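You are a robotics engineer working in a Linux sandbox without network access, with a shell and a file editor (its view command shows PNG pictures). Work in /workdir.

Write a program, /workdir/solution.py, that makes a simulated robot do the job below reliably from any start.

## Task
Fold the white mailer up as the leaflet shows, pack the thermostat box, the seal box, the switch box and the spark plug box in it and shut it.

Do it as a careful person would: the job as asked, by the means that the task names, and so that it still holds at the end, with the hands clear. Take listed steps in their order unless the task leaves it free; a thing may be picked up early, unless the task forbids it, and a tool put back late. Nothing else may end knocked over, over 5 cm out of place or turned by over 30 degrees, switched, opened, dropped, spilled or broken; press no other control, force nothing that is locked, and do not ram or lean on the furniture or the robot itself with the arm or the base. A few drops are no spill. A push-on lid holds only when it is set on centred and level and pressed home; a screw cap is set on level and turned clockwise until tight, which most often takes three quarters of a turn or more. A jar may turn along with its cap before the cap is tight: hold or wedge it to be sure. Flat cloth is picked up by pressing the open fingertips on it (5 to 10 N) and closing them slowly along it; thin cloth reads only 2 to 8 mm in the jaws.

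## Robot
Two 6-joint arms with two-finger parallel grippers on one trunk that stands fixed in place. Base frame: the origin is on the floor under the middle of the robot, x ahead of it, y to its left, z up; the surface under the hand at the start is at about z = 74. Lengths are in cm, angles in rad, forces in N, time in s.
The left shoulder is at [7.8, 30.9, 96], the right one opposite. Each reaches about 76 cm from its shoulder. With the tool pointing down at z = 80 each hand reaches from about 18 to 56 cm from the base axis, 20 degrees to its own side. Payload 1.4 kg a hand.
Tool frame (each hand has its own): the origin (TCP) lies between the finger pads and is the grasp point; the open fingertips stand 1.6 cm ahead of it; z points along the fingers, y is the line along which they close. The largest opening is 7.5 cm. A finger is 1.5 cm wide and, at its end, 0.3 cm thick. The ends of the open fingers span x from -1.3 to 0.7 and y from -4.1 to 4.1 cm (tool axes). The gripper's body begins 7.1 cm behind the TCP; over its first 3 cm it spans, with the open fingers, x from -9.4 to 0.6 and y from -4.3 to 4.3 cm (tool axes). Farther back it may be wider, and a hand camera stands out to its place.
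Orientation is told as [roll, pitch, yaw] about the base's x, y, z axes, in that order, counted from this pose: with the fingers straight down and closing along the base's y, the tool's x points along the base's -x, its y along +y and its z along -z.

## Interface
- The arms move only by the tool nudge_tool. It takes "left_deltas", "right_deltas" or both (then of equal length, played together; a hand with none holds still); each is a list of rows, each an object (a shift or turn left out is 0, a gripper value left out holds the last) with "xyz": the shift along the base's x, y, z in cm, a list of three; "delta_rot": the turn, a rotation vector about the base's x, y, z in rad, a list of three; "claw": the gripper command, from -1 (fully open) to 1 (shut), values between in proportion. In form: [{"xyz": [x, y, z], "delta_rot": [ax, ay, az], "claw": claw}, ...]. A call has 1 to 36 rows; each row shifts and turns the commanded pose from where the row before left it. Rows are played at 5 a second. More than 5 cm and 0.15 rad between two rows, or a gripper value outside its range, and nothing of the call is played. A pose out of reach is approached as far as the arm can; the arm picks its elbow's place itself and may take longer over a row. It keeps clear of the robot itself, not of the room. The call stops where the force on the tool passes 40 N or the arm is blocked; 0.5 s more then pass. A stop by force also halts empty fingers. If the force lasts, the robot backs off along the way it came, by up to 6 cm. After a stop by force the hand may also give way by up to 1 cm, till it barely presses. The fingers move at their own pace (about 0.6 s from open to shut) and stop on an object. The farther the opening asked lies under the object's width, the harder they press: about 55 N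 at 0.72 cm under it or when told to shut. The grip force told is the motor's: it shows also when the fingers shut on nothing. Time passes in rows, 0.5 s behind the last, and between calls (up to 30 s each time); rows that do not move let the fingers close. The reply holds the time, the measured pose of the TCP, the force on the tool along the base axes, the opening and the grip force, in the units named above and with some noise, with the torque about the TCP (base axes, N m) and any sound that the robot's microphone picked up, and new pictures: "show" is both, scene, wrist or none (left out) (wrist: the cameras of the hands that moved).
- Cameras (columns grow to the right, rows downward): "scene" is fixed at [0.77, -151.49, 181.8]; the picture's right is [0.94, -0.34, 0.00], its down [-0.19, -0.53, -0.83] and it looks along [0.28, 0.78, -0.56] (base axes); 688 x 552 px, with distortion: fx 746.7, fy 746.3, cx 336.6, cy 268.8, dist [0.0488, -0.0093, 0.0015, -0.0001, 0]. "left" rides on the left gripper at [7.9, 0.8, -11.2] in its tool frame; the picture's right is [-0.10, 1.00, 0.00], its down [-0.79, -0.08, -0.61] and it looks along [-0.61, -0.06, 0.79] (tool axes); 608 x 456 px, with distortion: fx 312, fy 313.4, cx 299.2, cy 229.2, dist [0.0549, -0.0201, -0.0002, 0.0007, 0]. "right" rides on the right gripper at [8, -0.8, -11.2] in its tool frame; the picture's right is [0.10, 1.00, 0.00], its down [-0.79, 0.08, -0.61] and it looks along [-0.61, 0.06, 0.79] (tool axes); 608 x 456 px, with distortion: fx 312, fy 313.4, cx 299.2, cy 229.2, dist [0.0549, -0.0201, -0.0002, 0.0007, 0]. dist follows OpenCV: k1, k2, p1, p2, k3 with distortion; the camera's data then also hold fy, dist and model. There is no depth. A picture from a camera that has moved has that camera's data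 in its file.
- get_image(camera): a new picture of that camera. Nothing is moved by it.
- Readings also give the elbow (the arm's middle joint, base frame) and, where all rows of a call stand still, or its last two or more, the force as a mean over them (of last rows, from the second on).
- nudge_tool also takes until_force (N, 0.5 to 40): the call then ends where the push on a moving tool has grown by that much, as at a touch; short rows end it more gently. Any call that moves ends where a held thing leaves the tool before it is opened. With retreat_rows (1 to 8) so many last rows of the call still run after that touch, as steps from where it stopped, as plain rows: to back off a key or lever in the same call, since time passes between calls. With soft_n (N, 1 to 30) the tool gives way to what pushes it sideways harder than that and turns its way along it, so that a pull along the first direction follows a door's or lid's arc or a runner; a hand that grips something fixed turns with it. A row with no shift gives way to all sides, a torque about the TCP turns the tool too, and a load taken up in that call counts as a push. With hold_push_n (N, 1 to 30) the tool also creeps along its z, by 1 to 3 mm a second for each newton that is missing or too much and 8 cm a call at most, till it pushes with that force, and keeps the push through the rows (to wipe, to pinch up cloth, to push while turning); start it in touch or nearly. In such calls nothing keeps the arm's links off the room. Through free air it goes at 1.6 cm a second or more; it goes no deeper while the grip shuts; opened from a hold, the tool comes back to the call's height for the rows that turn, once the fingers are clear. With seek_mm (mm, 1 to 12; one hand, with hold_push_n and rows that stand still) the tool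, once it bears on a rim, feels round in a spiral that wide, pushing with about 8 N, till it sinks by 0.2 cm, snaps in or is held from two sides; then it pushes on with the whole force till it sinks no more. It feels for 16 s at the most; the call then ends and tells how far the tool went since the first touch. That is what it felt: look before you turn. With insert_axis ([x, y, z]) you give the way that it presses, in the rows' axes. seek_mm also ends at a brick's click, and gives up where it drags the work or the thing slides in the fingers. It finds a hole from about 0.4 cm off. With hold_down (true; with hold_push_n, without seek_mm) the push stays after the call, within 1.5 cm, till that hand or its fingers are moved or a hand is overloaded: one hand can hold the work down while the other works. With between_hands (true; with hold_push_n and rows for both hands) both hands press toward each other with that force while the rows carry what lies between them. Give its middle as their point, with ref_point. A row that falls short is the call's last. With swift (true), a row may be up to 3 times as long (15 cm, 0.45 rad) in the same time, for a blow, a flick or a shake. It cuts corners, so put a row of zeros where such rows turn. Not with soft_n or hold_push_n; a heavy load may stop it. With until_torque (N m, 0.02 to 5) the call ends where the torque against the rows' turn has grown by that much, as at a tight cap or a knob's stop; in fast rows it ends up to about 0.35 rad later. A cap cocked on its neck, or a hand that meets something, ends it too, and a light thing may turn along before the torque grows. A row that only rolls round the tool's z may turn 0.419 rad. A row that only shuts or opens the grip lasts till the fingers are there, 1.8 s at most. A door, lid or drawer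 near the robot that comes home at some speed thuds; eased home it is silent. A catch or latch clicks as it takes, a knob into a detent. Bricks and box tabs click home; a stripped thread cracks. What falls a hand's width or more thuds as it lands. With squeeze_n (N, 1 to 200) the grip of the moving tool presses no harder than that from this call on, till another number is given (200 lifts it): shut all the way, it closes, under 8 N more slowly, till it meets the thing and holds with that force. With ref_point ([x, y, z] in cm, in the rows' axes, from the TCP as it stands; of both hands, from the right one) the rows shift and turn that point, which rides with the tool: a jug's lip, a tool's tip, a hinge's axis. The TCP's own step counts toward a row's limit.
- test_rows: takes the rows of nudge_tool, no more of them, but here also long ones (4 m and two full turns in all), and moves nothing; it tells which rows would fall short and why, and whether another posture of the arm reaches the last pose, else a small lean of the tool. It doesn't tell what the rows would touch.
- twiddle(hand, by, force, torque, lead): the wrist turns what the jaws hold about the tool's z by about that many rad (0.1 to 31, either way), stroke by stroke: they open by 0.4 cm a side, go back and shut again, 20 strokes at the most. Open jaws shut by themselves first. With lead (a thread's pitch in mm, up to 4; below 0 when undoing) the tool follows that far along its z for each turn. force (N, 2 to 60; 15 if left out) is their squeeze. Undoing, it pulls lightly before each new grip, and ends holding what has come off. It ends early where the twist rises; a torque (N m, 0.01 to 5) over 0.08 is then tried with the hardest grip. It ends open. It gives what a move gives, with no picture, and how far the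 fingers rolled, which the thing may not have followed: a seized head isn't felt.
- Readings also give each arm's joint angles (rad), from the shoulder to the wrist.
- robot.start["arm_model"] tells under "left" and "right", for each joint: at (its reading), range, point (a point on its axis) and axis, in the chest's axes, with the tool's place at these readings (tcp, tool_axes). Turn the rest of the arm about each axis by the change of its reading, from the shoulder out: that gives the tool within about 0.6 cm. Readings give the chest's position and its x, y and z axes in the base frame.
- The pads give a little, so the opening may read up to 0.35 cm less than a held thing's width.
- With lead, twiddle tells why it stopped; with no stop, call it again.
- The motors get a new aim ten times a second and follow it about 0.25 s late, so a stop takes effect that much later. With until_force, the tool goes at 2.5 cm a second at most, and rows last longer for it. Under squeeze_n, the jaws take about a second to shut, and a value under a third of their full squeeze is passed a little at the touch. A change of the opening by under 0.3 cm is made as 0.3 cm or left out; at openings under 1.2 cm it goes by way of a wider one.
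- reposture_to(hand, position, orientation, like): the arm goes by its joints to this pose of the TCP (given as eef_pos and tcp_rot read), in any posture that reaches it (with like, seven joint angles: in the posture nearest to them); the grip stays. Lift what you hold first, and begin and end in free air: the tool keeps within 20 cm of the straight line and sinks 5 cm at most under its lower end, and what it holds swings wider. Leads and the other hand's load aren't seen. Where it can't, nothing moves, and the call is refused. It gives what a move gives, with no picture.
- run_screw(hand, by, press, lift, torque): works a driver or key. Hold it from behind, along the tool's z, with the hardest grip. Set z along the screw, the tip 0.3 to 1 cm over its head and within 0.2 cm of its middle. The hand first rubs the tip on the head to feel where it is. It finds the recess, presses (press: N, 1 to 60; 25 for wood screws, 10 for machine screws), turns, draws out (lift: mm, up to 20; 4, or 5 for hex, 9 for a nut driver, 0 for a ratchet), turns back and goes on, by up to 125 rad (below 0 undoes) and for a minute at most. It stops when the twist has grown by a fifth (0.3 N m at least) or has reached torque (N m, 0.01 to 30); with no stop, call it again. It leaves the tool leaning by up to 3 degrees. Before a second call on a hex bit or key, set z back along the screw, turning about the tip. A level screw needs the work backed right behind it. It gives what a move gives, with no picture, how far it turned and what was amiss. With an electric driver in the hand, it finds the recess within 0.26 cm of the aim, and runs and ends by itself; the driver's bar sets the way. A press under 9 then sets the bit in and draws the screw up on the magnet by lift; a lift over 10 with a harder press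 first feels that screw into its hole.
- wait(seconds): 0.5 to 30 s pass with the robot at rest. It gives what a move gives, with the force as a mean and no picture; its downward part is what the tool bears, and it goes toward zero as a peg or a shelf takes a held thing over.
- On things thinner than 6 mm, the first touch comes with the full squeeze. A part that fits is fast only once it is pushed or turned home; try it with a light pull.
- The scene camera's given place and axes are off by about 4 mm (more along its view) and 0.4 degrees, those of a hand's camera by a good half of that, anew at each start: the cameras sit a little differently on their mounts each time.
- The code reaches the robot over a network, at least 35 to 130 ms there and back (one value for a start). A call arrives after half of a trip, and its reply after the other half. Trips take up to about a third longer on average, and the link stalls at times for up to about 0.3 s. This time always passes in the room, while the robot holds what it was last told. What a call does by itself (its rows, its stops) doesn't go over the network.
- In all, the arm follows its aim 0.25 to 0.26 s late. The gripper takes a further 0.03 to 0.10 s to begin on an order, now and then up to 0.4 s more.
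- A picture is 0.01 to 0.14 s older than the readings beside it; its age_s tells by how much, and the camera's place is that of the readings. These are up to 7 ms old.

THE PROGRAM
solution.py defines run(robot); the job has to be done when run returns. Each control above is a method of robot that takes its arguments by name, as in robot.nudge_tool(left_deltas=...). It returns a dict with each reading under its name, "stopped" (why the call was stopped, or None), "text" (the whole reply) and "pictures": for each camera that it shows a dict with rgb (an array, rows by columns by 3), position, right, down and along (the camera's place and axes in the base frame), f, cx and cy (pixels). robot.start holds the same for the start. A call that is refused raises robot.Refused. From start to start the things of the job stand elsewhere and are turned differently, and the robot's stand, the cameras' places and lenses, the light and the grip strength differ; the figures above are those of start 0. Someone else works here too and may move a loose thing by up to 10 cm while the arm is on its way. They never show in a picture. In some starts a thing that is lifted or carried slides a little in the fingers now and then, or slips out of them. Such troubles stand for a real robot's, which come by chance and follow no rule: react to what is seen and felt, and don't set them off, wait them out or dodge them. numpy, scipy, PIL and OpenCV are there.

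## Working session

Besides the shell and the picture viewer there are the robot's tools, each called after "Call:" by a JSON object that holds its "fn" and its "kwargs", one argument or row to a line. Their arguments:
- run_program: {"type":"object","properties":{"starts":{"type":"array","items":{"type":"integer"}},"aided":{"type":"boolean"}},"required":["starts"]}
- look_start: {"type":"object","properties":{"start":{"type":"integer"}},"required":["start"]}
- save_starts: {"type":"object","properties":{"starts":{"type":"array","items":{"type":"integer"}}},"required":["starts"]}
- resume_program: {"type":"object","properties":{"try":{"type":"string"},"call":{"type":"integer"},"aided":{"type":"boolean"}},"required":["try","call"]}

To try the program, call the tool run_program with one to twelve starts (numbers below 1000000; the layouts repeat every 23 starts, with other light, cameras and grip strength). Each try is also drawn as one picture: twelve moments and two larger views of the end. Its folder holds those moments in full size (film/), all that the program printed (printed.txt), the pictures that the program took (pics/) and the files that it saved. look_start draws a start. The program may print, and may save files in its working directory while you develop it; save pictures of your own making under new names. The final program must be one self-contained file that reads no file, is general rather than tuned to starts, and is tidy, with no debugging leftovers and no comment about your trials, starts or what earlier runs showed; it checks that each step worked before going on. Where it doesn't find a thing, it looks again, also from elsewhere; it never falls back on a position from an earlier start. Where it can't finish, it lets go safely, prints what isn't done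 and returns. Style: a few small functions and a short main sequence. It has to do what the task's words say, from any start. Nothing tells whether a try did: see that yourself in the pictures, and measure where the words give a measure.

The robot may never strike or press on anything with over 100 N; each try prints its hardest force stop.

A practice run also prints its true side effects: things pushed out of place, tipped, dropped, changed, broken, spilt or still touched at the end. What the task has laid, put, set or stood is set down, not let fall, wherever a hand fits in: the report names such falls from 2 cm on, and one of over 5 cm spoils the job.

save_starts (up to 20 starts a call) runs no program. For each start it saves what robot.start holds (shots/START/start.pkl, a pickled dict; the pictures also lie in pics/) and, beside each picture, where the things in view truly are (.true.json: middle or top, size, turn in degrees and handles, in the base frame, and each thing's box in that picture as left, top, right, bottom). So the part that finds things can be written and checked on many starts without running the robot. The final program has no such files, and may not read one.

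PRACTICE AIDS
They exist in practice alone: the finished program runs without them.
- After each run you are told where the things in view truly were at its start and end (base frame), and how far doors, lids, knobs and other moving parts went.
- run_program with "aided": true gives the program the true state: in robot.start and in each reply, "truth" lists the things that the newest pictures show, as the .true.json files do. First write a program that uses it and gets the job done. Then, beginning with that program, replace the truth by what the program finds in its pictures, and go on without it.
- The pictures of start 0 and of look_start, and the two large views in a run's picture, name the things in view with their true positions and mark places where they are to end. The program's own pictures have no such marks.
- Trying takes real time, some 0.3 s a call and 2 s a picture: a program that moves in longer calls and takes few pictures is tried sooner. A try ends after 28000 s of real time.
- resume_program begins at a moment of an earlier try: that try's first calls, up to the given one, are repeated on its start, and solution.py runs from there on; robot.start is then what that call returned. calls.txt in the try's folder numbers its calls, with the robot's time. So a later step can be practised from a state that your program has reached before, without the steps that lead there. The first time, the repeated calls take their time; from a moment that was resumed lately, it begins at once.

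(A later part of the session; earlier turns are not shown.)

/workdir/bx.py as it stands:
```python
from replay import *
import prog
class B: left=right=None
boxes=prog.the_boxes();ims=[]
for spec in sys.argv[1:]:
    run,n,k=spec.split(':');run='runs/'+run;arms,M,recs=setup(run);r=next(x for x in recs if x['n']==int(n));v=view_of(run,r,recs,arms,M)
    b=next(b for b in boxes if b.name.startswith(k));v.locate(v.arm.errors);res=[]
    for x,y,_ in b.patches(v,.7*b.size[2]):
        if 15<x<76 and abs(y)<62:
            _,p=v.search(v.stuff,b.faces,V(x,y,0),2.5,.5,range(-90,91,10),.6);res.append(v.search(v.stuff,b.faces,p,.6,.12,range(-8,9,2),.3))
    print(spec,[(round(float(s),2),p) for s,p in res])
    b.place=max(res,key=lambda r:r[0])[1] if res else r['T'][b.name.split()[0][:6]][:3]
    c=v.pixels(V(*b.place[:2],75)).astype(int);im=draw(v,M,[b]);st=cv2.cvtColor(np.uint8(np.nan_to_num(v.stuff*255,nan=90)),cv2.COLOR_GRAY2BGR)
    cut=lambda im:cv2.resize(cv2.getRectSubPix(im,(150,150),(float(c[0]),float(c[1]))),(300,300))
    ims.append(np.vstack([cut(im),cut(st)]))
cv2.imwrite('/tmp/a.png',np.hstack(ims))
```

Call:
{"fn": "run_program", "kwargs": {
  "starts": [0,1,2,3,4,6],
  "aided": true
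}}

```text
start 0: the program ran to its end; ended at 1028 s after 614 calls; force stops 0; side effects: none; picture: runs/059_start0/film.png
truly, at the start (base frame, cm): white mailer middle [48.7, -4.3, 74.1], turned 39.0 degrees; thermostat box middle [61.3, 17.5, 75.3], turned 8.0 degrees; white mailer inside top [48.4, -4.0, 74.3], turned 39.0 degrees; seal box middle [56.7, 28.8, 74.9], turned -98.0 degrees; switch box middle [51.9, -43.5, 75.3], turned -19.0 degrees; spark plug box middle [41.0, -53.7, 75.1], turned -59.0 degrees; white mailer left inner wall middle [34.6, -15.8, 74.1], turned to -0.0 degrees (shut 90.0, open 0.0); white mailer left wall top middle [37.1, -13.8, 74.1], turned to -0.0 degrees (shut 90.0, open 0.0); white mailer left outer wall middle [39.6, -11.8, 74.1], turned to -0.0 degrees (shut 90.0, open 0.0); white mailer left front ear middle [45.4, -17.2, 74.1], turned to -0.0 degrees (shut 90.0, open 0.0); white mailer left back ear middle [35.4, -5.0, 74.1], turned to 0.0 degrees (shut 90.0, open 0.0); white mailer left lid wing middle [31.0, 1.8, 74.1], turned to 0.0 degrees (shut 90.0, open 0.0); white mailer front wall middle [53.7, -10.5, 74.1], turned to 0.0 degrees (shut 90.0, open 0.0); white mailer back wall middle [43.6, 1.9, 74.1], turned to -0.0 degrees (shut 90.0, open 0.0); white mailer tuck flap middle [33.8, 13.8, 74.1], turned to -0.0 degrees (shut 90.0, open 0.0); white mailer lid middle [38.6, 8.0, 74.1], turned to -0.0 degrees (shut 90.0, open 0.0)
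truly, at the end (base frame, cm): white mailer middle [36.5, 1.1, 74.1], turned -86.0 degrees; thermostat box middle [37.1, 4.5, 75.6], turned 4.0 degrees; white mailer inside top [36.9, 1.1, 74.3], turned -86.0 degrees; seal box middle [37.6, 5.4, 77.8], turned -176.0 degrees; switch box middle [37.7, 0.3, 75.6], turned 4.0 degrees; spark plug box middle [37.8, -2.6, 77.5], turned 95.0 degrees; white mailer left lid wing middle [36.2, 8.7, 82.6], turned to 91.8 degrees (shut 90.0, open 0.0); white mailer tuck flap middle [34.5, 0.9, 90.1], turned to -16.2 degrees (shut 90.0, open 0.0); white mailer right lid wing middle [37.4, -6.6, 82.6], turned to 88.4 degrees (shut 90.0, open 0.0); white mailer left wall top middle [35.9, 9.6, 80.0], turned to 82.8 degrees (shut 90.0, open 0.0); white mailer right wall top middle [37.2, -7.4, 80.0], turned to 84.8 degrees (shut 90.0, open 0.0); white mailer left outer wall middle [35.8, 9.9, 77.1], turned to 89.6 degrees (shut 90.0, open 0.0); white mailer left inner wall middle [35.9, 9.2, 77.2], turned to 96.4 degrees (shut 90.0, open 0.0); white mailer right outer wall middle [37.2, -7.8, 77.1], turned to 89.5 degrees (shut 90.0, open 0.0); white mailer lid middle [38.5, 1.2, 83.9], turned to 37.6 degrees (shut 90.0, open 0.0); white mailer right inner wall middle [37.1, -7.0, 77.2], turned to 94.5 degrees (shut 90.0, open 0.0)
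truly, parts that move: white mailer left inner wall turns from 90 (shut) to 0 (open) degrees: -0 at the start, -0 to 110.4 on the way, 96.4 at the end; white mailer left wall top turns from 90 (shut) to 0 (open) degrees: -0 at the start, -0 to 98.2 on the way, 82.8 at the end; white mailer left outer wall turns from 90 (shut) to 0 (open) degrees: -0 at the start, -0 to 90.3 on the way, 89.6 at the end; white mailer left front ear turns from 90 (shut) to 0 (open) degrees: -0 at the start, -25.1 to 153.2 on the way, 89.4 at the end; white mailer left back ear turns from 90 (shut) to 0 (open) degrees: 0 at the start, -50.1 to 154.7 on the way, 89.5 at the end; white mailer left lid wing turns from 90 (shut) to 0 (open) degrees: 0 at the start, -3.9 to 160.8 on the way, 91.8 at the end; white mailer front wall turns from 90 (shut) to 0 (open) degrees: 0 at the start, 0 to 145.5 on the way, 89.8 at the end; white mailer back wall turns from 90 (shut) to 0 (open) degrees: -0 at the start, -0 to 152.5 on the way, 91.2 at the end
Stopped: it did not come out right. Not done: shut the lid

start 1: the program ran to its end; ended at 1049 s after 618 calls; force stops 0; side effects: none; picture: runs/059_start1/film.png
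truly, at the start (base frame, cm): white mailer middle [49.1, -5.1, 74.1], turned -63.0 degrees; thermostat box middle [38.8, 33.1, 75.3], turned -150.0 degrees; white mailer inside top [49.5, -4.9, 74.3], turned -63.0 degrees; seal box middle [66.0, 22.7, 74.9], turned 33.0 degrees; switch box middle [49.0, -29.2, 75.3], turned 60.0 degrees; spark plug box middle [37.1, -30.9, 75.1], turned 148.0 degrees; white mailer left front ear middle [37.2, 0.9, 74.1], turned to -0.0 degrees (shut 90.0, open 0.0); white mailer left inner wall middle [40.9, 11.1, 74.1], turned to -0.0 degrees (shut 90.0, open 0.0); white mailer left wall top middle [42.3, 8.3, 74.1], turned to -0.0 degrees (shut 90.0, open 0.0); white mailer left outer wall middle [43.8, 5.4, 74.1], turned to -0.0 degrees (shut 90.0, open 0.0); white mailer front wall middle [42.0, -8.7, 74.1], turned to 0.0 degrees (shut 90.0, open 0.0); white mailer left back ear middle [51.3, 8.1, 74.1], turned to 0.0 degrees (shut 90.0, open 0.0); white mailer back wall middle [56.3, -1.4, 74.1], turned to -0.0 degrees (shut 90.0, open 0.0); white mailer right front ear middle [47.0, -18.2, 74.1], turned to -0.0 degrees (shut 90.0, open 0.0); white mailer left lid wing middle [58.9, 10.9, 74.1], turned to 0.0 degrees (shut 90.0, open 0.0); nail brush middle [60.9, -35.0, 75.7], turned -85.0 degrees
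truly, at the end (base frame, cm): white mailer middle [35.0, 2.9, 74.1], turned -91.0 degrees; thermostat box middle [36.5, 6.6, 75.6], turned 176.0 degrees; white mailer inside top [35.4, 2.9, 74.3], turned -91.0 degrees; seal box middle [36.7, 7.3, 77.8], turned -5.0 degrees; switch box middle [35.5, -0.1, 75.6], turned 1.0 degrees; spark plug box middle [36.1, -0.3, 78.0], turned -91.0 degrees; white mailer left lid wing middle [37.1, 10.3, 84.3], turned to 98.1 degrees (shut 90.0, open 0.0); white mailer tuck flap middle [35.6, 2.9, 91.1], turned to 39.8 degrees (shut 90.0, open 0.0); white mailer right lid wing middle [36.7, -4.7, 84.3], turned to 92.9 degrees (shut 90.0, open 0.0); white mailer left wall top middle [35.2, 11.5, 80.0], turned to 85.2 degrees (shut 90.0, open 0.0); white mailer right wall top middle [34.8, -5.6, 80.0], turned to 84.1 degrees (shut 90.0, open 0.0); white mailer left outer wall middle [35.2, 11.8, 77.1], turned to 89.5 degrees (shut 90.0, open 0.0); white mailer left inner wall middle [35.2, 11.1, 77.2], turned to 94.0 degrees (shut 90.0, open 0.0); white mailer lid middle [38.9, 2.8, 84.8], turned to 15.1 degrees (shut 90.0, open 0.0); white mailer right outer wall middle [34.8, -5.9, 77.1], turned to 89.5 degrees (shut 90.0, open 0.0); white mailer right inner wall middle [34.8, -5.2, 77.2], turned to 95.1 degrees (shut 90.0, open 0.0)
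truly, parts that move: white mailer left front ear turns from 90 (shut) to 0 (open) degrees: -0 at the start, -11.5 to 145.6 on the way, 89.4 at the end; white mailer left inner wall turns from 90 (shut) to 0 (open) degrees: -0 at the start, -0 to 106.5 on the way, 94 at the end; white mailer left wall top turns from 90 (shut) to 0 (open) degrees: -0 at the start, -0 to 99.3 on the way, 85.2 at the end; white mailer left outer wall turns from 90 (shut) to 0 (open) degrees: -0 at the start, -0 to 90.4 on the way, 89.5 at the end; white mailer front wall turns from 90 (shut) to 0 (open) degrees: 0 at the start, 0 to 140.3 on the way, 90.6 at the end; white mailer left back ear turns from 90 (shut) to 0 (open) degrees: 0 at the start, -66.4 to 159.3 on the way, 89.4 at the end; white mailer back wall turns from 90 (shut) to 0 (open) degrees: -0 at the start, -0 to 157.4 on the way, 90.1 at the end; white mailer right front ear turns from 90 (shut) to 0 (open) degrees: -0 at the start, -11.5 to 157.7 on the way, 89.5 at the end
Stopped: the front wall is not in the fingers. Not done: shut the lid

start 2: the program ran to its end; ended at 841 s after 564 calls; force stops 0; side effects: none; picture: runs/059_start2/film.png
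truly, at the start (base frame, cm): white mailer middle [45.1, 6.9, 74.1], turned 176.0 degrees; thermostat box middle [56.4, 34.7, 75.3], turned -3.0 degrees; white mailer inside top [45.1, 6.5, 74.3], turned 176.0 degrees; seal box middle [35.0, 37.4, 74.9], turned 155.0 degrees; switch box middle [50.3, -29.3, 75.3], turned -33.0 degrees; spark plug box middle [59.8, -43.9, 75.1], turned 169.0 degrees; white mailer right front ear middle [34.9, 15.5, 74.1], turned to -0.0 degrees (shut 90.0, open 0.0); white mailer right wall top middle [30.2, 7.9, 74.1], turned to -0.0 degrees (shut 90.0, open 0.0); white mailer right inner wall middle [27.0, 8.1, 74.1], turned to -0.0 degrees (shut 90.0, open 0.0); white mailer right outer wall middle [33.4, 7.7, 74.1], turned to -0.0 degrees (shut 90.0, open 0.0); white mailer front wall middle [45.6, 14.9, 74.1], turned to 0.0 degrees (shut 90.0, open 0.0); white mailer right back ear middle [33.9, -0.3, 74.1], turned to 0.0 degrees (shut 90.0, open 0.0); white mailer right lid wing middle [34.3, -8.4, 74.1], turned to 0.0 degrees (shut 90.0, open 0.0); white mailer back wall middle [44.6, -1.1, 74.1], turned to -0.0 degrees (shut 90.0, open 0.0); white mailer lid middle [44.1, -9.0, 74.1], turned to -0.0 degrees (shut 90.0, open 0.0); white mailer tuck flap middle [43.6, -16.5, 74.1], turned to -0.0 degrees (shut 90.0, open 0.0)
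truly, at the end (base frame, cm): white mailer middle [42.2, -0.3, 74.1], turned -93.0 degrees; thermostat box middle [43.4, 2.8, 75.6], turned -3.0 degrees; white mailer inside top [42.6, -0.3, 74.3], turned -93.0 degrees; seal box middle [39.2, 46.9, 74.9], turned -151.0 degrees; switch box middle [55.8, -37.5, 75.3], turned -8.0 degrees; spark plug box middle [59.8, -43.9, 75.1], turned 169.0 degrees; white mailer right lid wing middle [47.1, -10.3, 85.0], turned to 1.3 degrees (shut 90.0, open 0.0); white mailer left lid wing middle [48.0, 9.3, 85.0], turned to -0.5 degrees (shut 90.0, open 0.0); white mailer left wall top middle [42.6, 8.3, 80.0], turned to 82.9 degrees (shut 90.0, open 0.0); white mailer right wall top middle [41.8, -8.8, 80.0], turned to 80.6 degrees (shut 90.0, open 0.0); white mailer tuck flap middle [47.1, -0.5, 92.4], turned to 12.9 degrees (shut 90.0, open 0.0); white mailer left outer wall middle [42.6, 8.6, 77.1], turned to 89.5 degrees (shut 90.0, open 0.0); white mailer left inner wall middle [42.5, 7.9, 77.2], turned to 96.3 degrees (shut 90.0, open 0.0); white mailer right outer wall middle [41.8, -9.1, 77.1], turned to 89.6 degrees (shut 90.0, open 0.0); white mailer right inner wall middle [41.8, -8.4, 77.2], turned to 98.6 degrees (shut 90.0, open 0.0); white mailer lid middle [47.5, -0.5, 84.9], turned to -0.2 degrees (shut 90.0, open 0.0)
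truly, parts that move: white mailer right front ear turns from 90 (shut) to 0 (open) degrees: -0 at the start, -17.2 to 151.7 on the way, 89.4 at the end; white mailer right wall top turns from 90 (shut) to 0 (open) degrees: -0 at the start, -0 to 98.2 on the way, 80.6 at the end; white mailer right inner wall turns from 90 (shut) to 0 (open) degrees: -0 at the start, -0 to 110.5 on the way, 98.6 at the end; white mailer right outer wall turns from 90 (shut) to 0 (open) degrees: -0 at the start, -0 to 90.4 on the way, 89.6 at the end; white mailer front wall turns from 90 (shut) to 0 (open) degrees: 0 at the start, 0 to 142.6 on the way, 89.1 at the end; white mailer right back ear turns from 90 (shut) to 0 (open) degrees: 0 at the start, -57.9 to 154 on the way, 89.4 at the end; white mailer right lid wing turns from 90 (shut) to 0 (open) degrees: 0 at the start, -1.5 to 1.3 on the way, 1.3 at the end; white mailer back wall turns from 90 (shut) to 0 (open) degrees: -0 at the start, -0 to 154.7 on the way, 89 at the end
Stopped: the switch box cannot be taken. Not done: pack the switch box, pack the seal box, pack the spark plug box, fold the left wing, fold the right wing, fold the tuck flap, shut the lid

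start 3: the program ran to its end; ended at 1116 s after 674 calls; force stops 1, the hardest at 40 N; side effects: none; picture: runs/059_start3/film.png
truly, at the start (base frame, cm): white mailer middle [49.9, 5.4, 74.1], turned 110.0 degrees; thermostat box middle [52.1, 24.6, 75.3], turned -96.0 degrees; white mailer inside top [49.5, 5.3, 74.3], turned 110.0 degrees; seal box middle [62.4, 26.3, 74.9], turned -100.0 degrees; switch box middle [37.8, -17.3, 75.3], turned 65.0 degrees; spark plug box middle [51.7, -38.8, 75.1], turned -155.0 degrees; white mailer left lid wing middle [38.3, -9.3, 74.1], turned to 0.0 degrees (shut 90.0, open 0.0); white mailer left back ear middle [46.2, -7.4, 74.1], turned to 0.0 degrees (shut 90.0, open 0.0); white mailer tuck flap middle [27.9, -2.6, 74.1], turned to -0.0 degrees (shut 90.0, open 0.0); white mailer lid middle [34.9, -0.1, 74.1], turned to -0.0 degrees (shut 90.0, open 0.0); white mailer left inner wall middle [56.1, -11.6, 74.1], turned to -0.0 degrees (shut 90.0, open 0.0); white mailer left wall top middle [55.1, -8.6, 74.1], turned to -0.0 degrees (shut 90.0, open 0.0); white mailer back wall middle [42.3, 2.7, 74.1], turned to -0.0 degrees (shut 90.0, open 0.0); white mailer left outer wall middle [53.9, -5.6, 74.1], turned to -0.0 degrees (shut 90.0, open 0.0); white mailer right lid wing middle [31.5, 9.1, 74.1], turned to 0.0 degrees (shut 90.0, open 0.0); white mailer left front ear middle [61.0, -1.9, 74.1], turned to -0.0 degrees (shut 90.0, open 0.0)
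truly, at the end (base frame, cm): white mailer middle [40.2, 1.0, 74.1], turned -97.0 degrees; thermostat box middle [41.9, 3.8, 75.6], turned -97.0 degrees; white mailer inside top [40.6, 1.0, 74.3], turned -97.0 degrees; seal box middle [42.1, 5.0, 77.8], turned 172.0 degrees; switch box middle [39.9, -2.1, 75.6], turned -6.0 degrees; spark plug box middle [40.7, -1.8, 78.0], turned -98.0 degrees; white mailer tuck flap middle [36.1, 1.5, 87.8], turned to -37.7 degrees (shut 90.0, open 0.0); white mailer left lid wing middle [40.8, 8.5, 81.0], turned to 93.8 degrees (shut 90.0, open 0.0); white mailer right lid wing middle [38.9, -6.3, 81.0], turned to 96.7 degrees (shut 90.0, open 0.0); white mailer right wall top middle [39.1, -7.4, 80.0], turned to 81.2 degrees (shut 90.0, open 0.0); white mailer left wall top middle [41.3, 9.5, 80.0], turned to 83.1 degrees (shut 90.0, open 0.0); white mailer right outer wall middle [39.1, -7.8, 77.1], turned to 89.6 degrees (shut 90.0, open 0.0); white mailer left outer wall middle [41.3, 9.8, 77.1], turned to 89.6 degrees (shut 90.0, open 0.0); white mailer right inner wall middle [39.2, -7.1, 77.2], turned to 98.0 degrees (shut 90.0, open 0.0); white mailer left inner wall middle [41.2, 9.1, 77.2], turned to 96.1 degrees (shut 90.0, open 0.0); white mailer lid middle [41.0, 0.9, 82.7], turned to 55.5 degrees (shut 90.0, open 0.0)
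truly, parts that move: white mailer left lid wing turns from 90 (shut) to 0 (open) degrees: 0 at the start, -1.5 to 164.2 on the way, 93.8 at the end; white mailer left back ear turns from 90 (shut) to 0 (open) degrees: 0 at the start, -52.4 to 144.9 on the way, 89.5 at the end; white mailer tuck flap turns from 90 (shut) to 0 (open) degrees: -0 at the start, -75.3 to 93.2 on the way, -37.7 at the end; white mailer lid turns from 90 (shut) to 0 (open) degrees: -0 at the start, -12.4 to 88.8 on the way, 55.5 at the end; white mailer left inner wall turns from 90 (shut) to 0 (open) degrees: -0 at the start, -0 to 110.7 on the way, 96.1 at the end; white mailer left wall top turns from 90 (shut) to 0 (open) degrees: -0 at the start, -0 to 98.5 on the way, 83.1 at the end; white mailer back wall turns from 90 (shut) to 0 (open) degrees: -0 at the start, -0.1 to 153.2 on the way, 91.2 at the end; white mailer left outer wall turns from 90 (shut) to 0 (open) degrees: -0 at the start, -0 to 90.4 on the way, 89.6 at the end
Stopped: it did not come out right. Not done: shut the lid

start 4: the program ran to its end; ended at 801 s after 535 calls; force stops 0; side effects: none; picture: runs/059_start4/film.png
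truly, at the start (base frame, cm): white mailer middle [46.0, -11.7, 74.1], turned -146.0 degrees; thermostat box middle [40.1, 29.8, 75.3], turned 40.0 degrees; white mailer inside top [46.2, -12.0, 74.3], turned -146.0 degrees; seal box middle [36.1, 10.7, 74.9], turned -91.0 degrees; switch box middle [37.8, -31.7, 75.3], turned 127.0 degrees; spark plug box middle [30.8, -39.3, 75.1], turned -169.0 degrees; white mailer front wall middle [41.5, -5.0, 74.1], turned to 0.0 degrees (shut 90.0, open 0.0); white mailer right inner wall middle [31.0, -21.9, 74.1], turned to -0.0 degrees (shut 90.0, open 0.0); white mailer right wall top middle [33.6, -20.1, 74.1], turned to -0.0 degrees (shut 90.0, open 0.0); white mailer right back ear middle [41.6, -24.2, 74.1], turned to 0.0 degrees (shut 90.0, open 0.0); white mailer right outer wall middle [36.3, -18.3, 74.1], turned to -0.0 degrees (shut 90.0, open 0.0); white mailer left front ear middle [50.4, 0.9, 74.1], turned to -0.0 degrees (shut 90.0, open 0.0); white mailer right lid wing middle [46.9, -30.4, 74.1], turned to 0.0 degrees (shut 90.0, open 0.0); white mailer right front ear middle [32.7, -11.2, 74.1], turned to -0.0 degrees (shut 90.0, open 0.0); white mailer back wall middle [50.5, -18.3, 74.1], turned to -0.0 degrees (shut 90.0, open 0.0); white mailer lid middle [55.0, -24.9, 74.1], turned to -0.0 degrees (shut 90.0, open 0.0)
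truly, at the end (base frame, cm): white mailer middle [39.9, -3.5, 74.2], turned -177.0 degrees; thermostat box middle [48.4, 42.5, 75.3], turned 18.0 degrees; white mailer inside top [39.9, -3.9, 74.3], turned -177.0 degrees; seal box middle [38.9, 46.6, 74.9], turned 28.0 degrees; switch box middle [59.3, -23.6, 75.3], turned -173.0 degrees; spark plug box middle [36.7, -47.1, 75.1], turned 150.0 degrees; white mailer right lid wing middle [30.8, -19.9, 74.2], turned to 0.1 degrees (shut 90.0, open 0.0); white mailer lid middle [40.6, -19.5, 74.2], turned to 0.0 degrees (shut 90.0, open 0.0); white mailer tuck flap middle [40.9, -27.0, 74.2], turned to 0.0 degrees (shut 90.0, open 0.0); white mailer right back ear middle [29.5, -11.9, 74.2], turned to 0.1 degrees (shut 90.0, open 0.0); white mailer back wall middle [40.2, -11.6, 74.2], turned to -0.0 degrees (shut 90.0, open 0.0); white mailer left lid wing middle [50.4, -19.0, 74.2], turned to 0.1 degrees (shut 90.0, open 0.0); white mailer front wall middle [39.5, 4.5, 74.2], turned to 0.0 degrees (shut 90.0, open 0.0); white mailer right front ear middle [28.8, 3.9, 74.2], turned to 0.0 degrees (shut 90.0, open 0.0); white mailer right outer wall middle [28.1, -4.1, 74.2], turned to 0.0 degrees (shut 90.0, open 0.0); white mailer left back ear middle [51.0, -10.9, 74.2], turned to 0.1 degrees (shut 90.0, open 0.0)
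truly, parts that move: white mailer front wall turns from 90 (shut) to 0 (open) degrees: 0 at the start, -0.2 to 0 on the way, 0 at the end; white mailer right inner wall turns from 90 (shut) to 0 (open) degrees: -0 at the start, -0 to -0 on the way, 0 at the end; white mailer right wall top turns from 90 (shut) to 0 (open) degrees: -0 at the start, -0 to -0 on the way, 0 at the end; white mailer right back ear turns from 90 (shut) to 0 (open) degrees: 0 at the start, 0 to 0.1 on the way, 0.1 at the end; white mailer right outer wall turns from 90 (shut) to 0 (open) degrees: -0 at the start, -0 to -0 on the way, 0 at the end; white mailer left front ear turns from 90 (shut) to 0 (open) degrees: -0 at the start, -0 to -0 on the way, 0 at the end; white mailer right lid wing turns from 90 (shut) to 0 (open) degrees: 0 at the start, 0 to 0.1 on the way, 0.1 at the end; white mailer right front ear turns from 90 (shut) to 0 (open) degrees: -0 at the start, -0 to -0 on the way, 0 at the end
Stopped: the boxes are in the way. Not done: make room, fold the back wall, fold the front wall, fold the first side, turn to the other side, fold the second side, pack the thermostat box, pack the switch box, pack the seal box, pack the spark plug box, fold the left wing, fold the right wing, fold the tuck flap, shut the lid

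start 6: the program ran to its end; ended at 1018 s after 617 calls; force stops 0; side effects: none; picture: runs/059_start6/film.png
truly, at the start (base frame, cm): white mailer middle [44.2, 12.3, 74.1], turned 103.0 degrees; thermostat box middle [52.3, 45.9, 75.3], turned -41.0 degrees; white mailer inside top [43.8, 12.2, 74.3], turned 103.0 degrees; seal box middle [30.9, 45.4, 74.9], turned -75.0 degrees; switch box middle [42.6, -14.4, 75.3], turned -168.0 degrees; spark plug box middle [44.7, -37.8, 75.1], turned 114.0 degrees; white mailer left lid wing middle [30.9, -0.9, 74.1], turned to 0.0 degrees (shut 90.0, open 0.0); white mailer tuck flap middle [21.4, 6.9, 74.1], turned to -0.0 degrees (shut 90.0, open 0.0); white mailer lid middle [28.7, 8.7, 74.1], turned to -0.0 degrees (shut 90.0, open 0.0); white mailer left back ear middle [39.0, 0.1, 74.1], turned to 0.0 degrees (shut 90.0, open 0.0); white mailer right wall top middle [40.7, 26.9, 74.1], turned to -0.0 degrees (shut 90.0, open 0.0); white mailer right back ear middle [34.0, 21.0, 74.1], turned to 0.0 degrees (shut 90.0, open 0.0); white mailer right inner wall middle [40.0, 30.0, 74.1], turned to -0.0 degrees (shut 90.0, open 0.0); white mailer right outer wall middle [41.5, 23.8, 74.1], turned to -0.0 degrees (shut 90.0, open 0.0); white mailer back wall middle [36.3, 10.5, 74.1], turned to -0.0 degrees (shut 90.0, open 0.0); white mailer right lid wing middle [26.4, 18.2, 74.1], turned to 0.0 degrees (shut 90.0, open 0.0)
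truly, at the end (base frame, cm): white mailer middle [39.7, -0.4, 74.1], turned -97.0 degrees; thermostat box middle [40.3, 3.1, 75.6], turned -95.0 degrees; white mailer inside top [40.1, -0.4, 74.3], turned -97.0 degrees; seal box middle [41.0, 3.9, 77.8], turned 173.0 degrees; switch box middle [39.8, -3.3, 75.6], turned 174.0 degrees; spark plug box middle [39.5, -3.1, 78.0], turned -98.0 degrees; white mailer tuck flap middle [35.6, 0.1, 87.9], turned to -38.7 degrees (shut 90.0, open 0.0); white mailer right lid wing middle [38.4, -7.9, 81.0], turned to 91.2 degrees (shut 90.0, open 0.0); white mailer right wall top middle [38.6, -8.8, 80.0], turned to 90.3 degrees (shut 90.0, open 0.0); white mailer left lid wing middle [40.3, 7.3, 81.0], turned to 90.9 degrees (shut 90.0, open 0.0); white mailer left wall top middle [40.7, 8.1, 80.0], turned to 83.6 degrees (shut 90.0, open 0.0); white mailer right outer wall middle [38.6, -9.2, 77.1], turned to 89.5 degrees (shut 90.0, open 0.0); white mailer right inner wall middle [38.7, -8.5, 77.1], turned to 88.9 degrees (shut 90.0, open 0.0); white mailer left outer wall middle [40.8, 8.4, 77.1], turned to 89.5 degrees (shut 90.0, open 0.0); white mailer left inner wall middle [40.7, 7.7, 77.2], turned to 95.6 degrees (shut 90.0, open 0.0); white mailer lid middle [40.5, -0.5, 82.7], turned to 55.4 degrees (shut 90.0, open 0.0)
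truly, parts that move: white mailer left lid wing turns from 90 (shut) to 0 (open) degrees: 0 at the start, 0 to 157.9 on the way, 90.9 at the end; white mailer tuck flap turns from 90 (shut) to 0 (open) degrees: -0 at the start, -72.6 to 88.4 on the way, -38.7 at the end; white mailer lid turns from 90 (shut) to 0 (open) degrees: -0 at the start, -12.7 to 87.4 on the way, 55.4 at the end; white mailer left back ear turns from 90 (shut) to 0 (open) degrees: 0 at the start, -56.7 to 145.5 on the way, 89.5 at the end; white mailer right wall top turns from 90 (shut) to 0 (open) degrees: -0 at the start, -0 to 98.2 on the way, 90.3 at the end; white mailer right back ear turns from 90 (shut) to 0 (open) degrees: 0 at the start, -56.7 to 152.9 on the way, 89.5 at the end; white mailer right inner wall turns from 90 (shut) to 0 (open) degrees: -0 at the start, -0 to 110.5 on the way, 88.9 at the end; white mailer right outer wall turns from 90 (shut) to 0 (open) degrees: -0 at the start, -0 to 90.4 on the way, 89.5 at the end
Stopped: it did not come out right. Not done: shut the lid
```

```bash
cd /workdir; N=12 W=170 ./S 059
```

```text
== runs/059_start0 614 t1028 peels 3 drags 0
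## 7 pack the thermostat box (call 317)
328 t547 pack:1345>fetch:1338>pick:907>rise:812 thermo(52.3 47.1 12 z1.3 t0) >>['stopped in row 3 (left hand): the held thing left the tool; the commanded pose is now the
STUCK pack:1345>fetch:1338>pick:907>rise:812>stopped_row:432 stopped in row 3 (left hand): the held thing left the tool; the commanded pose is now the measured one
## 13 fold the tuck flap (call 504)
STUCK fold_tuck:1403>take_tuck:1373>approach:840>check_place:832 the mailer is not where it was
514   see l fold_tuck:1403>take_tuck:1373>approach:840>check_place:830 0.39/0.48 NO err(-0.39 -0.17 -0.0) sd 0.20 front 95/90
## 14 shut the lid (call 529)
543 t894 shut:1448 T=-20 >>['stopped in row 2 (left hand): the held thing left the tool; the commanded pose is now the measured one']
NOT OK shut the lid
NOT OK shut the lid
NOT OK shut the lid
NOT OK shut the lid
== runs/059_start1 618 t1049 peels 3 drags 0
## 14 shut the lid (call 516)
534 t899 shut:1451 M(37.7 1.8 -89 z0.1 t0) thermo(38.5 5.3 -180 z1.6 t0) seal(38.5 6.2 0 z3.8 t0) switch(38.0 -1.1 4 z1.6 t0) spark(38.2 -1.5 -88 z4.0 t0) Lid=16 T=50 >>[
  JUDGE lid 88 -> 20 true 15.1
  JUDGE tuck 90 -> 50 true 40.6
NOT OK shut the lid
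STUCK put_in_place:1493>take_front:1174 the front wall is not in the fingers
570 t963 shut:1451 M(34.4 2.3 -95 z0.1 t0) thermo(35.4 5.9 174 z1.6 t0) seal(35.6 6.7 -7 z3.8 t0) switch(34.3 -0.6 -2 z1.6 t0) spark(34.7 -1.0 -93 z4.0 t0) Lid=10 >>['sto
  JUDGE lid 89 -> 20 true 15.2
  JUDGE tuck 90 -> 50 true 40.1
NOT OK shut the lid
608 t1034 shut:1451 M(34.5 2.0 -89 z0.1 t0) thermo(35.7 5.8 178 z1.6 t0) seal(36.0 6.6 -2 z3.8 t0) switch(35.2 -0.9 4 z1.6 t0) spark(35.7 -1.1 -87 z4.0 t0) Lid=10 >>['sto
616   see r shut:1456>look:820 0.12/0.39 NO err(5.56 -3.80 -1.2) sd 0.24 lid 90/15 tuck 90/40 -wing 99/93
== runs/059_start2 564 t841 peels 3 drags 0
## 1 make room (call 33)
STUCK position:1015>make_room:986>park:968>pick:905 the switch box is not in the fingers
## 8 pack the switch box (call 388)
STUCK pack:1345>fetch:1340 the switch box cannot be taken
STUCK pack:1345>fetch:1340 the switch box cannot be taken
STUCK pack:1345>fetch:1340 the switch box cannot be taken
STUCK pack:1345>fetch:1340 the switch box cannot be taken
STUCK  the switch box cannot be taken
END
== runs/059_start3 674 t1116 peels 6 drags 0
## 2 fold the back wall (call 144)
178 t272 fold_back:1097>peel:1050  >>['stopped in row 17 (right hand): the force on the tool passed its limit at 40 N (the readings are from after the stop); the commande
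STUCK fold_back:1097>peel:1050>stopped_row:432 stopped in row 17 (right hand): the force on the tool passed its limit at 40 N (the readings are from after the stop); the 
## 7 pack the thermostat box (call 406)
420   see l pack:1354>check_place:830 0.40/0.41 NO err(-1.11 -0.80 -0.4) sd 0.20 
## 14 shut the lid (call 593)
NOT OK shut the lid
NOT OK shut the lid
NOT OK shut the lid
NOT OK shut the lid
STUCK  it did not come out right
END
== runs/059_start4 535 t800 peels 0 drags 0
## 1 make room (call 33)
STUCK position:1020>make_room:986>park:968>pick:905 the switch box is not in the fingers
STUCK position:1020>make_room:987 the boxes are in the way
STUCK position:1020>make_room:987 the boxes are in the way
STUCK position:1020>make_room:987 the boxes are in the way
STUCK  the boxes are in the way
END
== runs/059_start6 617 t1018 peels 3 drags 0
## 4 fold the first side (call 222)
STUCK fold_side:1300>brace:1217>travel:329 a pose is out of reach
## 14 shut the lid (call 533)
546 t881 shut:1448 T=-40 Lid=71 >>['stopped in row 3 (left hand): the held thing left the tool; the commanded pose is now the measured one']
NOT OK shut the lid
NOT OK shut the lid
NOT OK shut the lid
NOT OK shut the lid
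STUCK  it did not come out right
END
```

```bash
cd /workdir; cat > LS <<'E'
#!/bin/bash
# compact log without boxes
W=400 ./L "$@" | sed -E 's/ (thermo|seal|switch|spark)\([^)]*\)//g; s/>>\[.stopped in (row [0-9]+)[^:]*: (.{24}).*/>>\1 \2/; s/:[0-9]+>/>/g' | cut -c1-${C:-150}
E
chmod +x LS; for s in 0 3 6 1; do echo "= $s"; ./LS 059 $s '^## 14' 'NOT OK' | sed -E 's/ R\([^|]*\|/ |/' | sed -n '4,19p' | sed 's/shut:14//' | cut -c1-125; done
```

```text
= 0
532 shut>approach>travel L(0.6 2.5 22.0)e(0.6 -0.8 -0.3)F(3 -5 -2)o4.10
533   see l shut>approach>check_place:830 0.68 ok err(-0.01 -0.06 -0.1) sd 0.19 front 96/90 -wing 101/96
534 42 L(0.3 3.7 19.0)e(0.3 0.2 0.1)F(-2 4 2)o4.10 | T=49 
535 48 L(0.1 3.4 16.4)e(0.1 0.2 -0.1)F(-1 5 1)o4.81 R(-0.3 5.9 2.2)e(-0.3 0.2 -0.8)F(2 7 -2)o0.00
536 48 L(0.1 3.2 15.9)e(0.1 0.2 0.7)F(-1 5 2)o4.81 R(0.0 6.0 3.0)e(0.0 0.2 -0.0)F(2 7 -2)o0.00
537 48 L(-0.0 3.6 15.6)e(-0.0 0.9 1.5)F(0 3 5)o4.50 R(0.1 6.0 3.0)e(0.1 0.2 -0.0)F(0 4 -2)o0.00
538 48 L(-0.1 2.0 15.5)e(-0.1 0.2 1.7)F(2 3 10)o3.83 | T=46 Lid=6 
539 48 L(-0.1 2.0 15.2)e(-0.1 1.7 2.4)F(4 1 13)o3.83 R(-0.0 5.7 2.8)e(-0.0 -0.1 -0.2)F(1 6 -1)o0.00
540 48 L(-0.2 2.4 14.7)e(-0.2 3.6 3.7)F(6 0 15)o4.19 | Lid=3 
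541 48 L(-0.3 2.4 14.3)e(-0.3 4.4 4.9)F(6 1 16)o4.21 R(-0.0 5.7 2.8)e(-0.0 -0.1 -0.2)F(-1 -0 -1)o0.00
542 48 L(-0.7 -3.0 7.7)e(-0.7 -0.8 -0.6)F(2 -1 12)o4.57 | T=-15 Lid=64 Rw=88 
543 48 L(-0.7 -2.5 8.0)e(-0.7 0.1 0.4)F(-0 -1 3)o4.19 | T=-20 >>row 2 the held thing left the 
544 48 L(-0.8 -2.9 7.7)e(-0.6 0.1 0.3)F(2 -5 11)o4.21 | T=-25 
545 48 L(-0.7 -2.8 7.7)e(-0.7 0.3 0.6)F(2 -3 13)o3.71 | T=-35 
546 48 L(-0.7 -2.9 7.5)e(-0.7 0.8 0.5)F(0 -3 11)o5.22 R(0.0 5.9 3.4)e(0.0 0.1 0.4)F(-1 -2 0)o0.00
547 48 L(-0.7 -3.1 7.6)e(-0.7 1.2 1.8)F(2 -3 17)o5.22 | T=-43 
= 3
596 shut>approach>travel L(-0.0 1.9 22.0)e(-0.0 0.1 0.2)F(3 -5 -3)o4.21
597   see l shut>approach>check_place:830 0.56/0.63 ok err(-1.14 -0.86 -0.8) sd 0.18 back 84/90 lid 8/-1 tuck 47/51 +wing 101
598 42 L(0.2 2.2 18.8)e(0.2 -0.0 0.1)F(-1 1 2)o3.91
599 48 L(-0.0 2.4 16.3)e(-0.0 0.3 0.2)F(-1 2 2)o4.76 R(-0.2 5.9 2.6)e(-0.2 0.1 -0.4)F(1 6 -3)o0.00
600 48 L(-0.2 2.7 16.0)e(-0.2 0.7 1.1)F(-1 5 3)o4.76 R(-0.1 5.9 2.7)e(-0.1 0.1 -0.3)F(1 4 -2)o0.00
601 48 L(-0.3 3.0 15.7)e(-0.3 1.2 1.9)F(1 3 7)o4.37 R(0.1 5.8 2.9)e(0.1 0.0 -0.1)F(0 3 -2)o0.00
602 48 L(-0.3 1.4 15.3)e(-0.3 1.1 2.5)F(3 1 15)o4.09 | Lid=8 
603 48 L(-0.4 1.9 14.8)e(-0.4 3.2 3.8)F(5 1 15)o4.12 | Lid=4 
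604 48 L(-0.7 -0.7 10.5)e(-0.7 1.2 1.0)F(2 1 6)o4.23 | T=43 Lid=31 
605 48 L(-0.5 -3.1 7.1)e(-0.5 -0.9 -1.2)F(-1 -0 7)o3.63 | T=-41 Lid=72 
606 48 L(-0.2 -3.0 7.4)e(-0.2 -0.4 -0.2)F(0 -3 6)o4.23 R(-0.1 5.7 3.0)e(-0.1 -0.1 -0.0)F(1 2 -2)o0.00
607 48 L(-0.3 -3.4 7.0)e(-0.3 -0.3 -0.1)F(0 -2 8)o3.77 | T=-52 
608 48 L(-0.2 -3.9 7.1)e(-0.2 -0.1 0.0)F(-1 -2 7)o5.20 R(0.2 6.1 3.7)e(0.2 0.3 0.7)F(1 1 -1)o0.00
609 48 L(-0.2 -4.1 5.9)e(-0.2 0.2 0.1)F(-2 -2 8)o5.20 | T=-75 Lid=89 
610 51 L(-0.0 -4.4 14.8)e(-0.0 -0.1 0.1)F(-0 -0 -2)o5.15 | T=-33 Lid=51 
611 shut>unbrace:1222 R(-14.9 7.1 6.9)e(0.1 0.3 -0.1)F(-0 0 -2)o0.00
= 6
536 shut>approach>travel L(0.2 2.4 21.7)e(0.2 0.2 -0.3)F(4 -6 -2)o4.10
537   see l shut>approach>check_place:830 0.67 ok err(1.09 -0.26 0.2) sd 0.18 front 96/90 lid 8/0 tuck 44/48 +wing 97/91 -top
538 42 L(0.1 2.8 19.7)e(0.1 0.3 0.7)F(-2 4 3)o3.80
539 48 L(0.0 2.5 16.6)e(0.0 0.2 0.4)F(-0 4 1)o4.79 R(0.0 6.0 2.8)e(0.0 0.2 -0.2)F(1 5 -2)o0.00
540 48 L(0.0 2.8 15.7)e(0.0 0.7 0.8)F(-1 5 5)o4.80 R(0.0 5.8 3.0)e(0.0 -0.0 -0.0)F(0 6 -2)o0.00
541 48 L(-0.1 3.1 15.5)e(-0.1 1.2 1.6)F(-0 3 7)o4.40 R(0.0 5.7 2.9)e(0.0 -0.1 -0.1)F(1 7 -2)o0.00
542 48 L(-0.1 1.4 15.2)e(-0.1 1.1 2.4)F(3 2 12)o3.85 | Lid=8 
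543 48 L(-0.1 2.3 14.5)e(-0.1 3.6 3.5)F(4 1 14)o4.21 | Lid=1 
544 48 L(-0.2 2.3 14.3)e(-0.2 4.3 4.8)F(6 1 17)o4.24 R(0.0 5.8 3.4)e(0.0 0.0 0.4)F(-1 -2 -1)o0.00
545 48 L(-0.7 -3.5 6.7)e(-0.7 -1.3 -1.6)F(-1 1 6)o4.59 | T=-35 Lid=74 B=91 
546 48 L(-0.6 -3.0 7.3)e(-0.6 -0.3 -0.2)F(1 -1 3)o4.11 | T=-40 Lid=71 >>row 3 the held thing left th
547 48 L(-0.7 -3.2 7.2)e(-0.5 -0.5 -0.4)F(-1 -1 5)o4.12 R(0.1 6.1 3.4)e(0.1 0.3 0.4)F(1 3 -1)o0.00
548 48 L(-0.6 -3.1 7.3)e(-0.6 -0.1 0.2)F(-1 -2 6)o3.80 | T=-45 
549 48 L(-0.4 -3.7 7.1)e(-0.4 -0.0 0.1)F(-1 -4 6)o5.29 R(-0.0 5.7 2.8)e(-0.0 -0.1 -0.2)F(-0 5 -0)o0.00
550 48 L(-0.4 -4.1 5.9)e(-0.4 0.2 0.0)F(-2 -2 7)o5.30 | T=-70 Lid=87 
551 51 L(0.1 -4.6 14.2)e(0.1 -0.3 -0.5)F(0 -1 -2)o5.24 | T=-30 Lid=51 
= 1
519 shut>approach>travel L(0.2 2.2 21.8)e(0.2 -0.2 -0.4)F(3 -5 -2)o4.10
520   see l shut>approach>check_place:830 0.61 ok err(0.24 -1.35 -1.1) sd 0.18 front 96/90 back 85/90 lid 6/-2 tuck 48/52 +wi
521 42 L(0.1 2.8 19.4)e(0.1 0.0 0.6)F(-1 3 2)o3.80
522 48 L(-0.0 2.7 17.2)e(-0.0 0.2 0.8)F(-1 4 1)o4.78 R(-0.1 5.9 2.3)e(-0.1 0.1 -0.7)F(1 6 -3)o0.00
523 48 L(-0.3 3.0 16.0)e(-0.3 0.6 1.0)F(-1 3 2)o4.78 R(0.0 5.9 2.7)e(0.0 0.1 -0.3)F(1 5 -2)o0.00
524 48 L(-0.3 3.7 15.7)e(-0.3 1.6 1.8)F(-0 3 7)o4.39 | Lid=-6 
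525 48 L(-0.3 2.7 15.7)e(-0.3 0.9 1.9)F(2 4 11)o4.01 | Lid=-0 
526 48 L(-0.3 1.9 15.4)e(-0.3 1.6 2.7)F(5 1 16)o4.02 | Lid=4 
527 48 L(-0.3 2.3 14.8)e(-0.3 3.6 3.8)F(6 -0 16)o4.06 R(-0.0 5.7 3.2)e(-0.0 -0.1 0.2)F(-1 -2 -1)o0.00
528 48 L(-0.8 -1.1 10.4)e(-0.8 0.9 1.0)F(1 1 5)o4.48 | Lid=33 T=41 
529 48 L(-0.7 -1.6 9.0)e(-0.7 0.6 0.7)F(2 -3 15)o4.69 | Lid=44 T=26 
530 48 L(-0.5 -0.7 9.4)e(-0.5 1.9 1.8)F(3 -6 17)o4.36 | Lid=38 T=35 
531 48 L(-0.6 -0.5 9.6)e(-0.6 2.5 2.4)F(2 -5 21)o4.16 | Lid=34 T=39 
532 48 L(-0.8 -0.6 9.3)e(-0.8 3.1 2.3)F(1 -2 17)o5.29 | Lid=28 T=45 
533 48 L(-0.9 -0.2 8.8)e(-0.9 4.1 3.0)F(4 -1 22)o5.32 | Lid=21 T=60 
534 51 L(-0.7 -2.0 10.4)e(-0.7 2.3 -4.3)F(-0 1 0)o5.12 | M(37.7 1.8 -89 z0.1 t0) Lid=16 T=50 >>row 18 the held thing left the
```

```bash
cd /workdir && for s in 2 4; do echo "= $s"; grep -E 'set_down:9[0-9]* |STUCK| box .*(pick|NO)|pick:90. .*\| .' runs/059_start$s/log.txt | sed -E 's/ t[0-9]+ [^ ]* / /; s/[LR]\([^|]*\|//; s/>>.*//; s/(position|pack):[^ ]*>//; s/cpu.*//' | grep -i 'swit\|STUCK' | sed -n '1,12p' | cut -c1-90| paste - - ; done; ./LS 059 6 '^## 4' 'STUCK' | tail -4
```

```text
= 2
50   box switch pick:900 ok err(-1.35 0.42 -1) 	51  switch(56.2 -24.6 -35 z1.3 t0) 
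STUCK pick:905 the switch box is not in the fingers	75   box switch pick:900 ok err(-1.10 0.29 -1) 
80  switch(55.8 -37.5 -8 z1.3 t0) 	88   box switch find:866 NO err(-0.80 0.50 -0) 
117   box switch find:866 NO err(-1.17 0.33 -2) 	141   box switch find:866 NO err(-0.95 0.58 2) 
396   box switch pick:900 NO err(-1.27 0.17 -2) 	404   box switch pick:900 NO err(-1.30 0.43 0) 
412   box switch pick:900 NO err(-1.18 0.20 -2) 	420   box switch pick:900 NO err(-1.31 0.25 -2) 
= 4
41   box switch pick:900 ok err(-0.39 0.35 3) 	46  switch(37.0 -47.2 148 z1.3 t0) 
117   box switch pick:900 ok err(-0.08 0.19 0) 	118  switch(46.0 -45.3 147 z1.3 t0) 
STUCK pick:905 the switch box is not in the fingers	142   box switch pick:900 ok err(-0.16 0.43 1) 
147  switch(59.3 -23.6 -173 z1.6 t1) 	STUCK make_room:987 the boxes are in the way
STUCK make_room:987 the boxes are in the way	STUCK make_room:987 the boxes are in the way
STUCK  the boxes are in the way	
253 fold_ears>fold_in>sweep>wait
254 fold_ears>fold_in:1236 L(17.7 1.6 4.2)e(0.2 0.4 0.2)F(-0 3 -2)o0.00 | Lbe=83 
255 fold_ears:1247 L(12.2 0.3 3.4)e(0.2 0.3 -0.1)F(-1 -1 -2)o4.00
STUCK brace>travel a pose is out of reach
```

```bash
cd /workdir && grep -E 'pick|set_down|STUCK' runs/059_start4/log.txt | sed -n '/^147/,$p' | sed -E 's/ t[0-9]+ [^ ]*>/ /; s/position.*pick/pick/; s/cpu.*//' | head -9 | cut -c1-140; grep -B3 'STUCK fold_side' runs/059_start6/log.txt | cut -c1-10 | head -1; grep -E 'take_front|check_place' runs/059_start6/log.txt | sed -n '/take_front/,+6p' | head -9 | sed -E 's/ t[0-9]+ [^ ]*>/ /; s/cpu.*//; s/fold_side.*>//' | cut -c1-130; python3 bx.py 059_start2:396:sw 059_start2:404:sw
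```

```text
147 set_down:918 R(-18.5 20.7 1.0)e(0.1 -0.2 0.2)F(1 1 2)o3.14 | switch(59.3 -23.6 -173 z1.6 t1) 
148 grip:449 R(-18.7 20.7 1.0)e(-0.0 -0.2 0.1)F(-1 0 1)o5.74 | switch(59.3 -23.6 -173 z1.3 t0) 
149 rise:812 R(-19.2 20.5 9.0)e(-0.5 -0.4 0.0)F(0 0 -2)o5.74 |  
156 travel:334 R(10.6 35.4 9.3)e(-0.1 -0.0 0.3)F(-2 0 -1)o7.49 |  
157   box spark  pick:900 ok err(-0.45 0.18 1) 
158 pick:902 R(10.9 35.3 0.7)e(-0.0 -0.1 -0.1)F(0 -0 2)o4.88 |  
159 grip:449 R(10.8 35.3 0.7)e(-0.1 -0.0 -0.1)F(-0 -0 4)o2.24 |  
160 rise:812 R(9.7 35.6 5.4)e(-1.1 0.3 0.4)F(0 -0 -2)o2.24 | spark(31.8 -39.6 -169 z5.8 t3) 
161 travel:334 R(4.7 43.8 5.0)e(0.0 0.2 -0.0)F(3 -2 -0)o2.24 | spark(37.2 -47.4 151 z5.5 t0) 
253 t409 f
223 travel:334 R(-4.1 -6.6 23.1)e(-0.1 -0.8 -0.0)F(-2 4 -2)o4.04 |  
224   see r check_place:830 0.86 ok err(0.82 -0.28 -0.7) sd 0.19 
225 take_front:1170 R(-4.4 -5.8 8.0)e(-0.4 -0.1 -0.1)F(1 -1 1)o4.04 |  
226 take_front:1171 R(-4.4 -6.0 3.1)e(-0.4 -0.3 -0.0)F(-1 -0 3)o4.04 |  
227 grip:449 R(-4.3 -5.9 2.9)e(-0.3 -0.2 -0.2)F(-1 2 3)o0.24 | M(39.5 -2.0 176 z0.2 t0) F=90 
228 take_front:1177 R(-4.1 0.9 3.5)e(0.4 -0.4 0.1)F(-3 2 0)o0.24 | M(40.0 1.1 -90 z0.5 t2) 
229 take_front:1178 R(-4.4 1.3 2.8)e(0.2 -0.1 -0.3)F(-2 1 17)o0.24 | M(39.9 1.0 -89 z0.2 t0) 
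265 travel:334 R(-3.9 -5.0 23.0)e(0.1 0.1 -0.1)F(-3 -4 -2)o4.00 |  
266   see r check_place:830 0.80 ok err(0.43 -0.16 -1.5) sd 0.18 
059_start2:396:sw [(0.5, array([ 54.21, -37.32, -10.  ]))]
059_start2:404:sw [(0.53, array([ 54.05, -37.2 , -10.  ]))]
```

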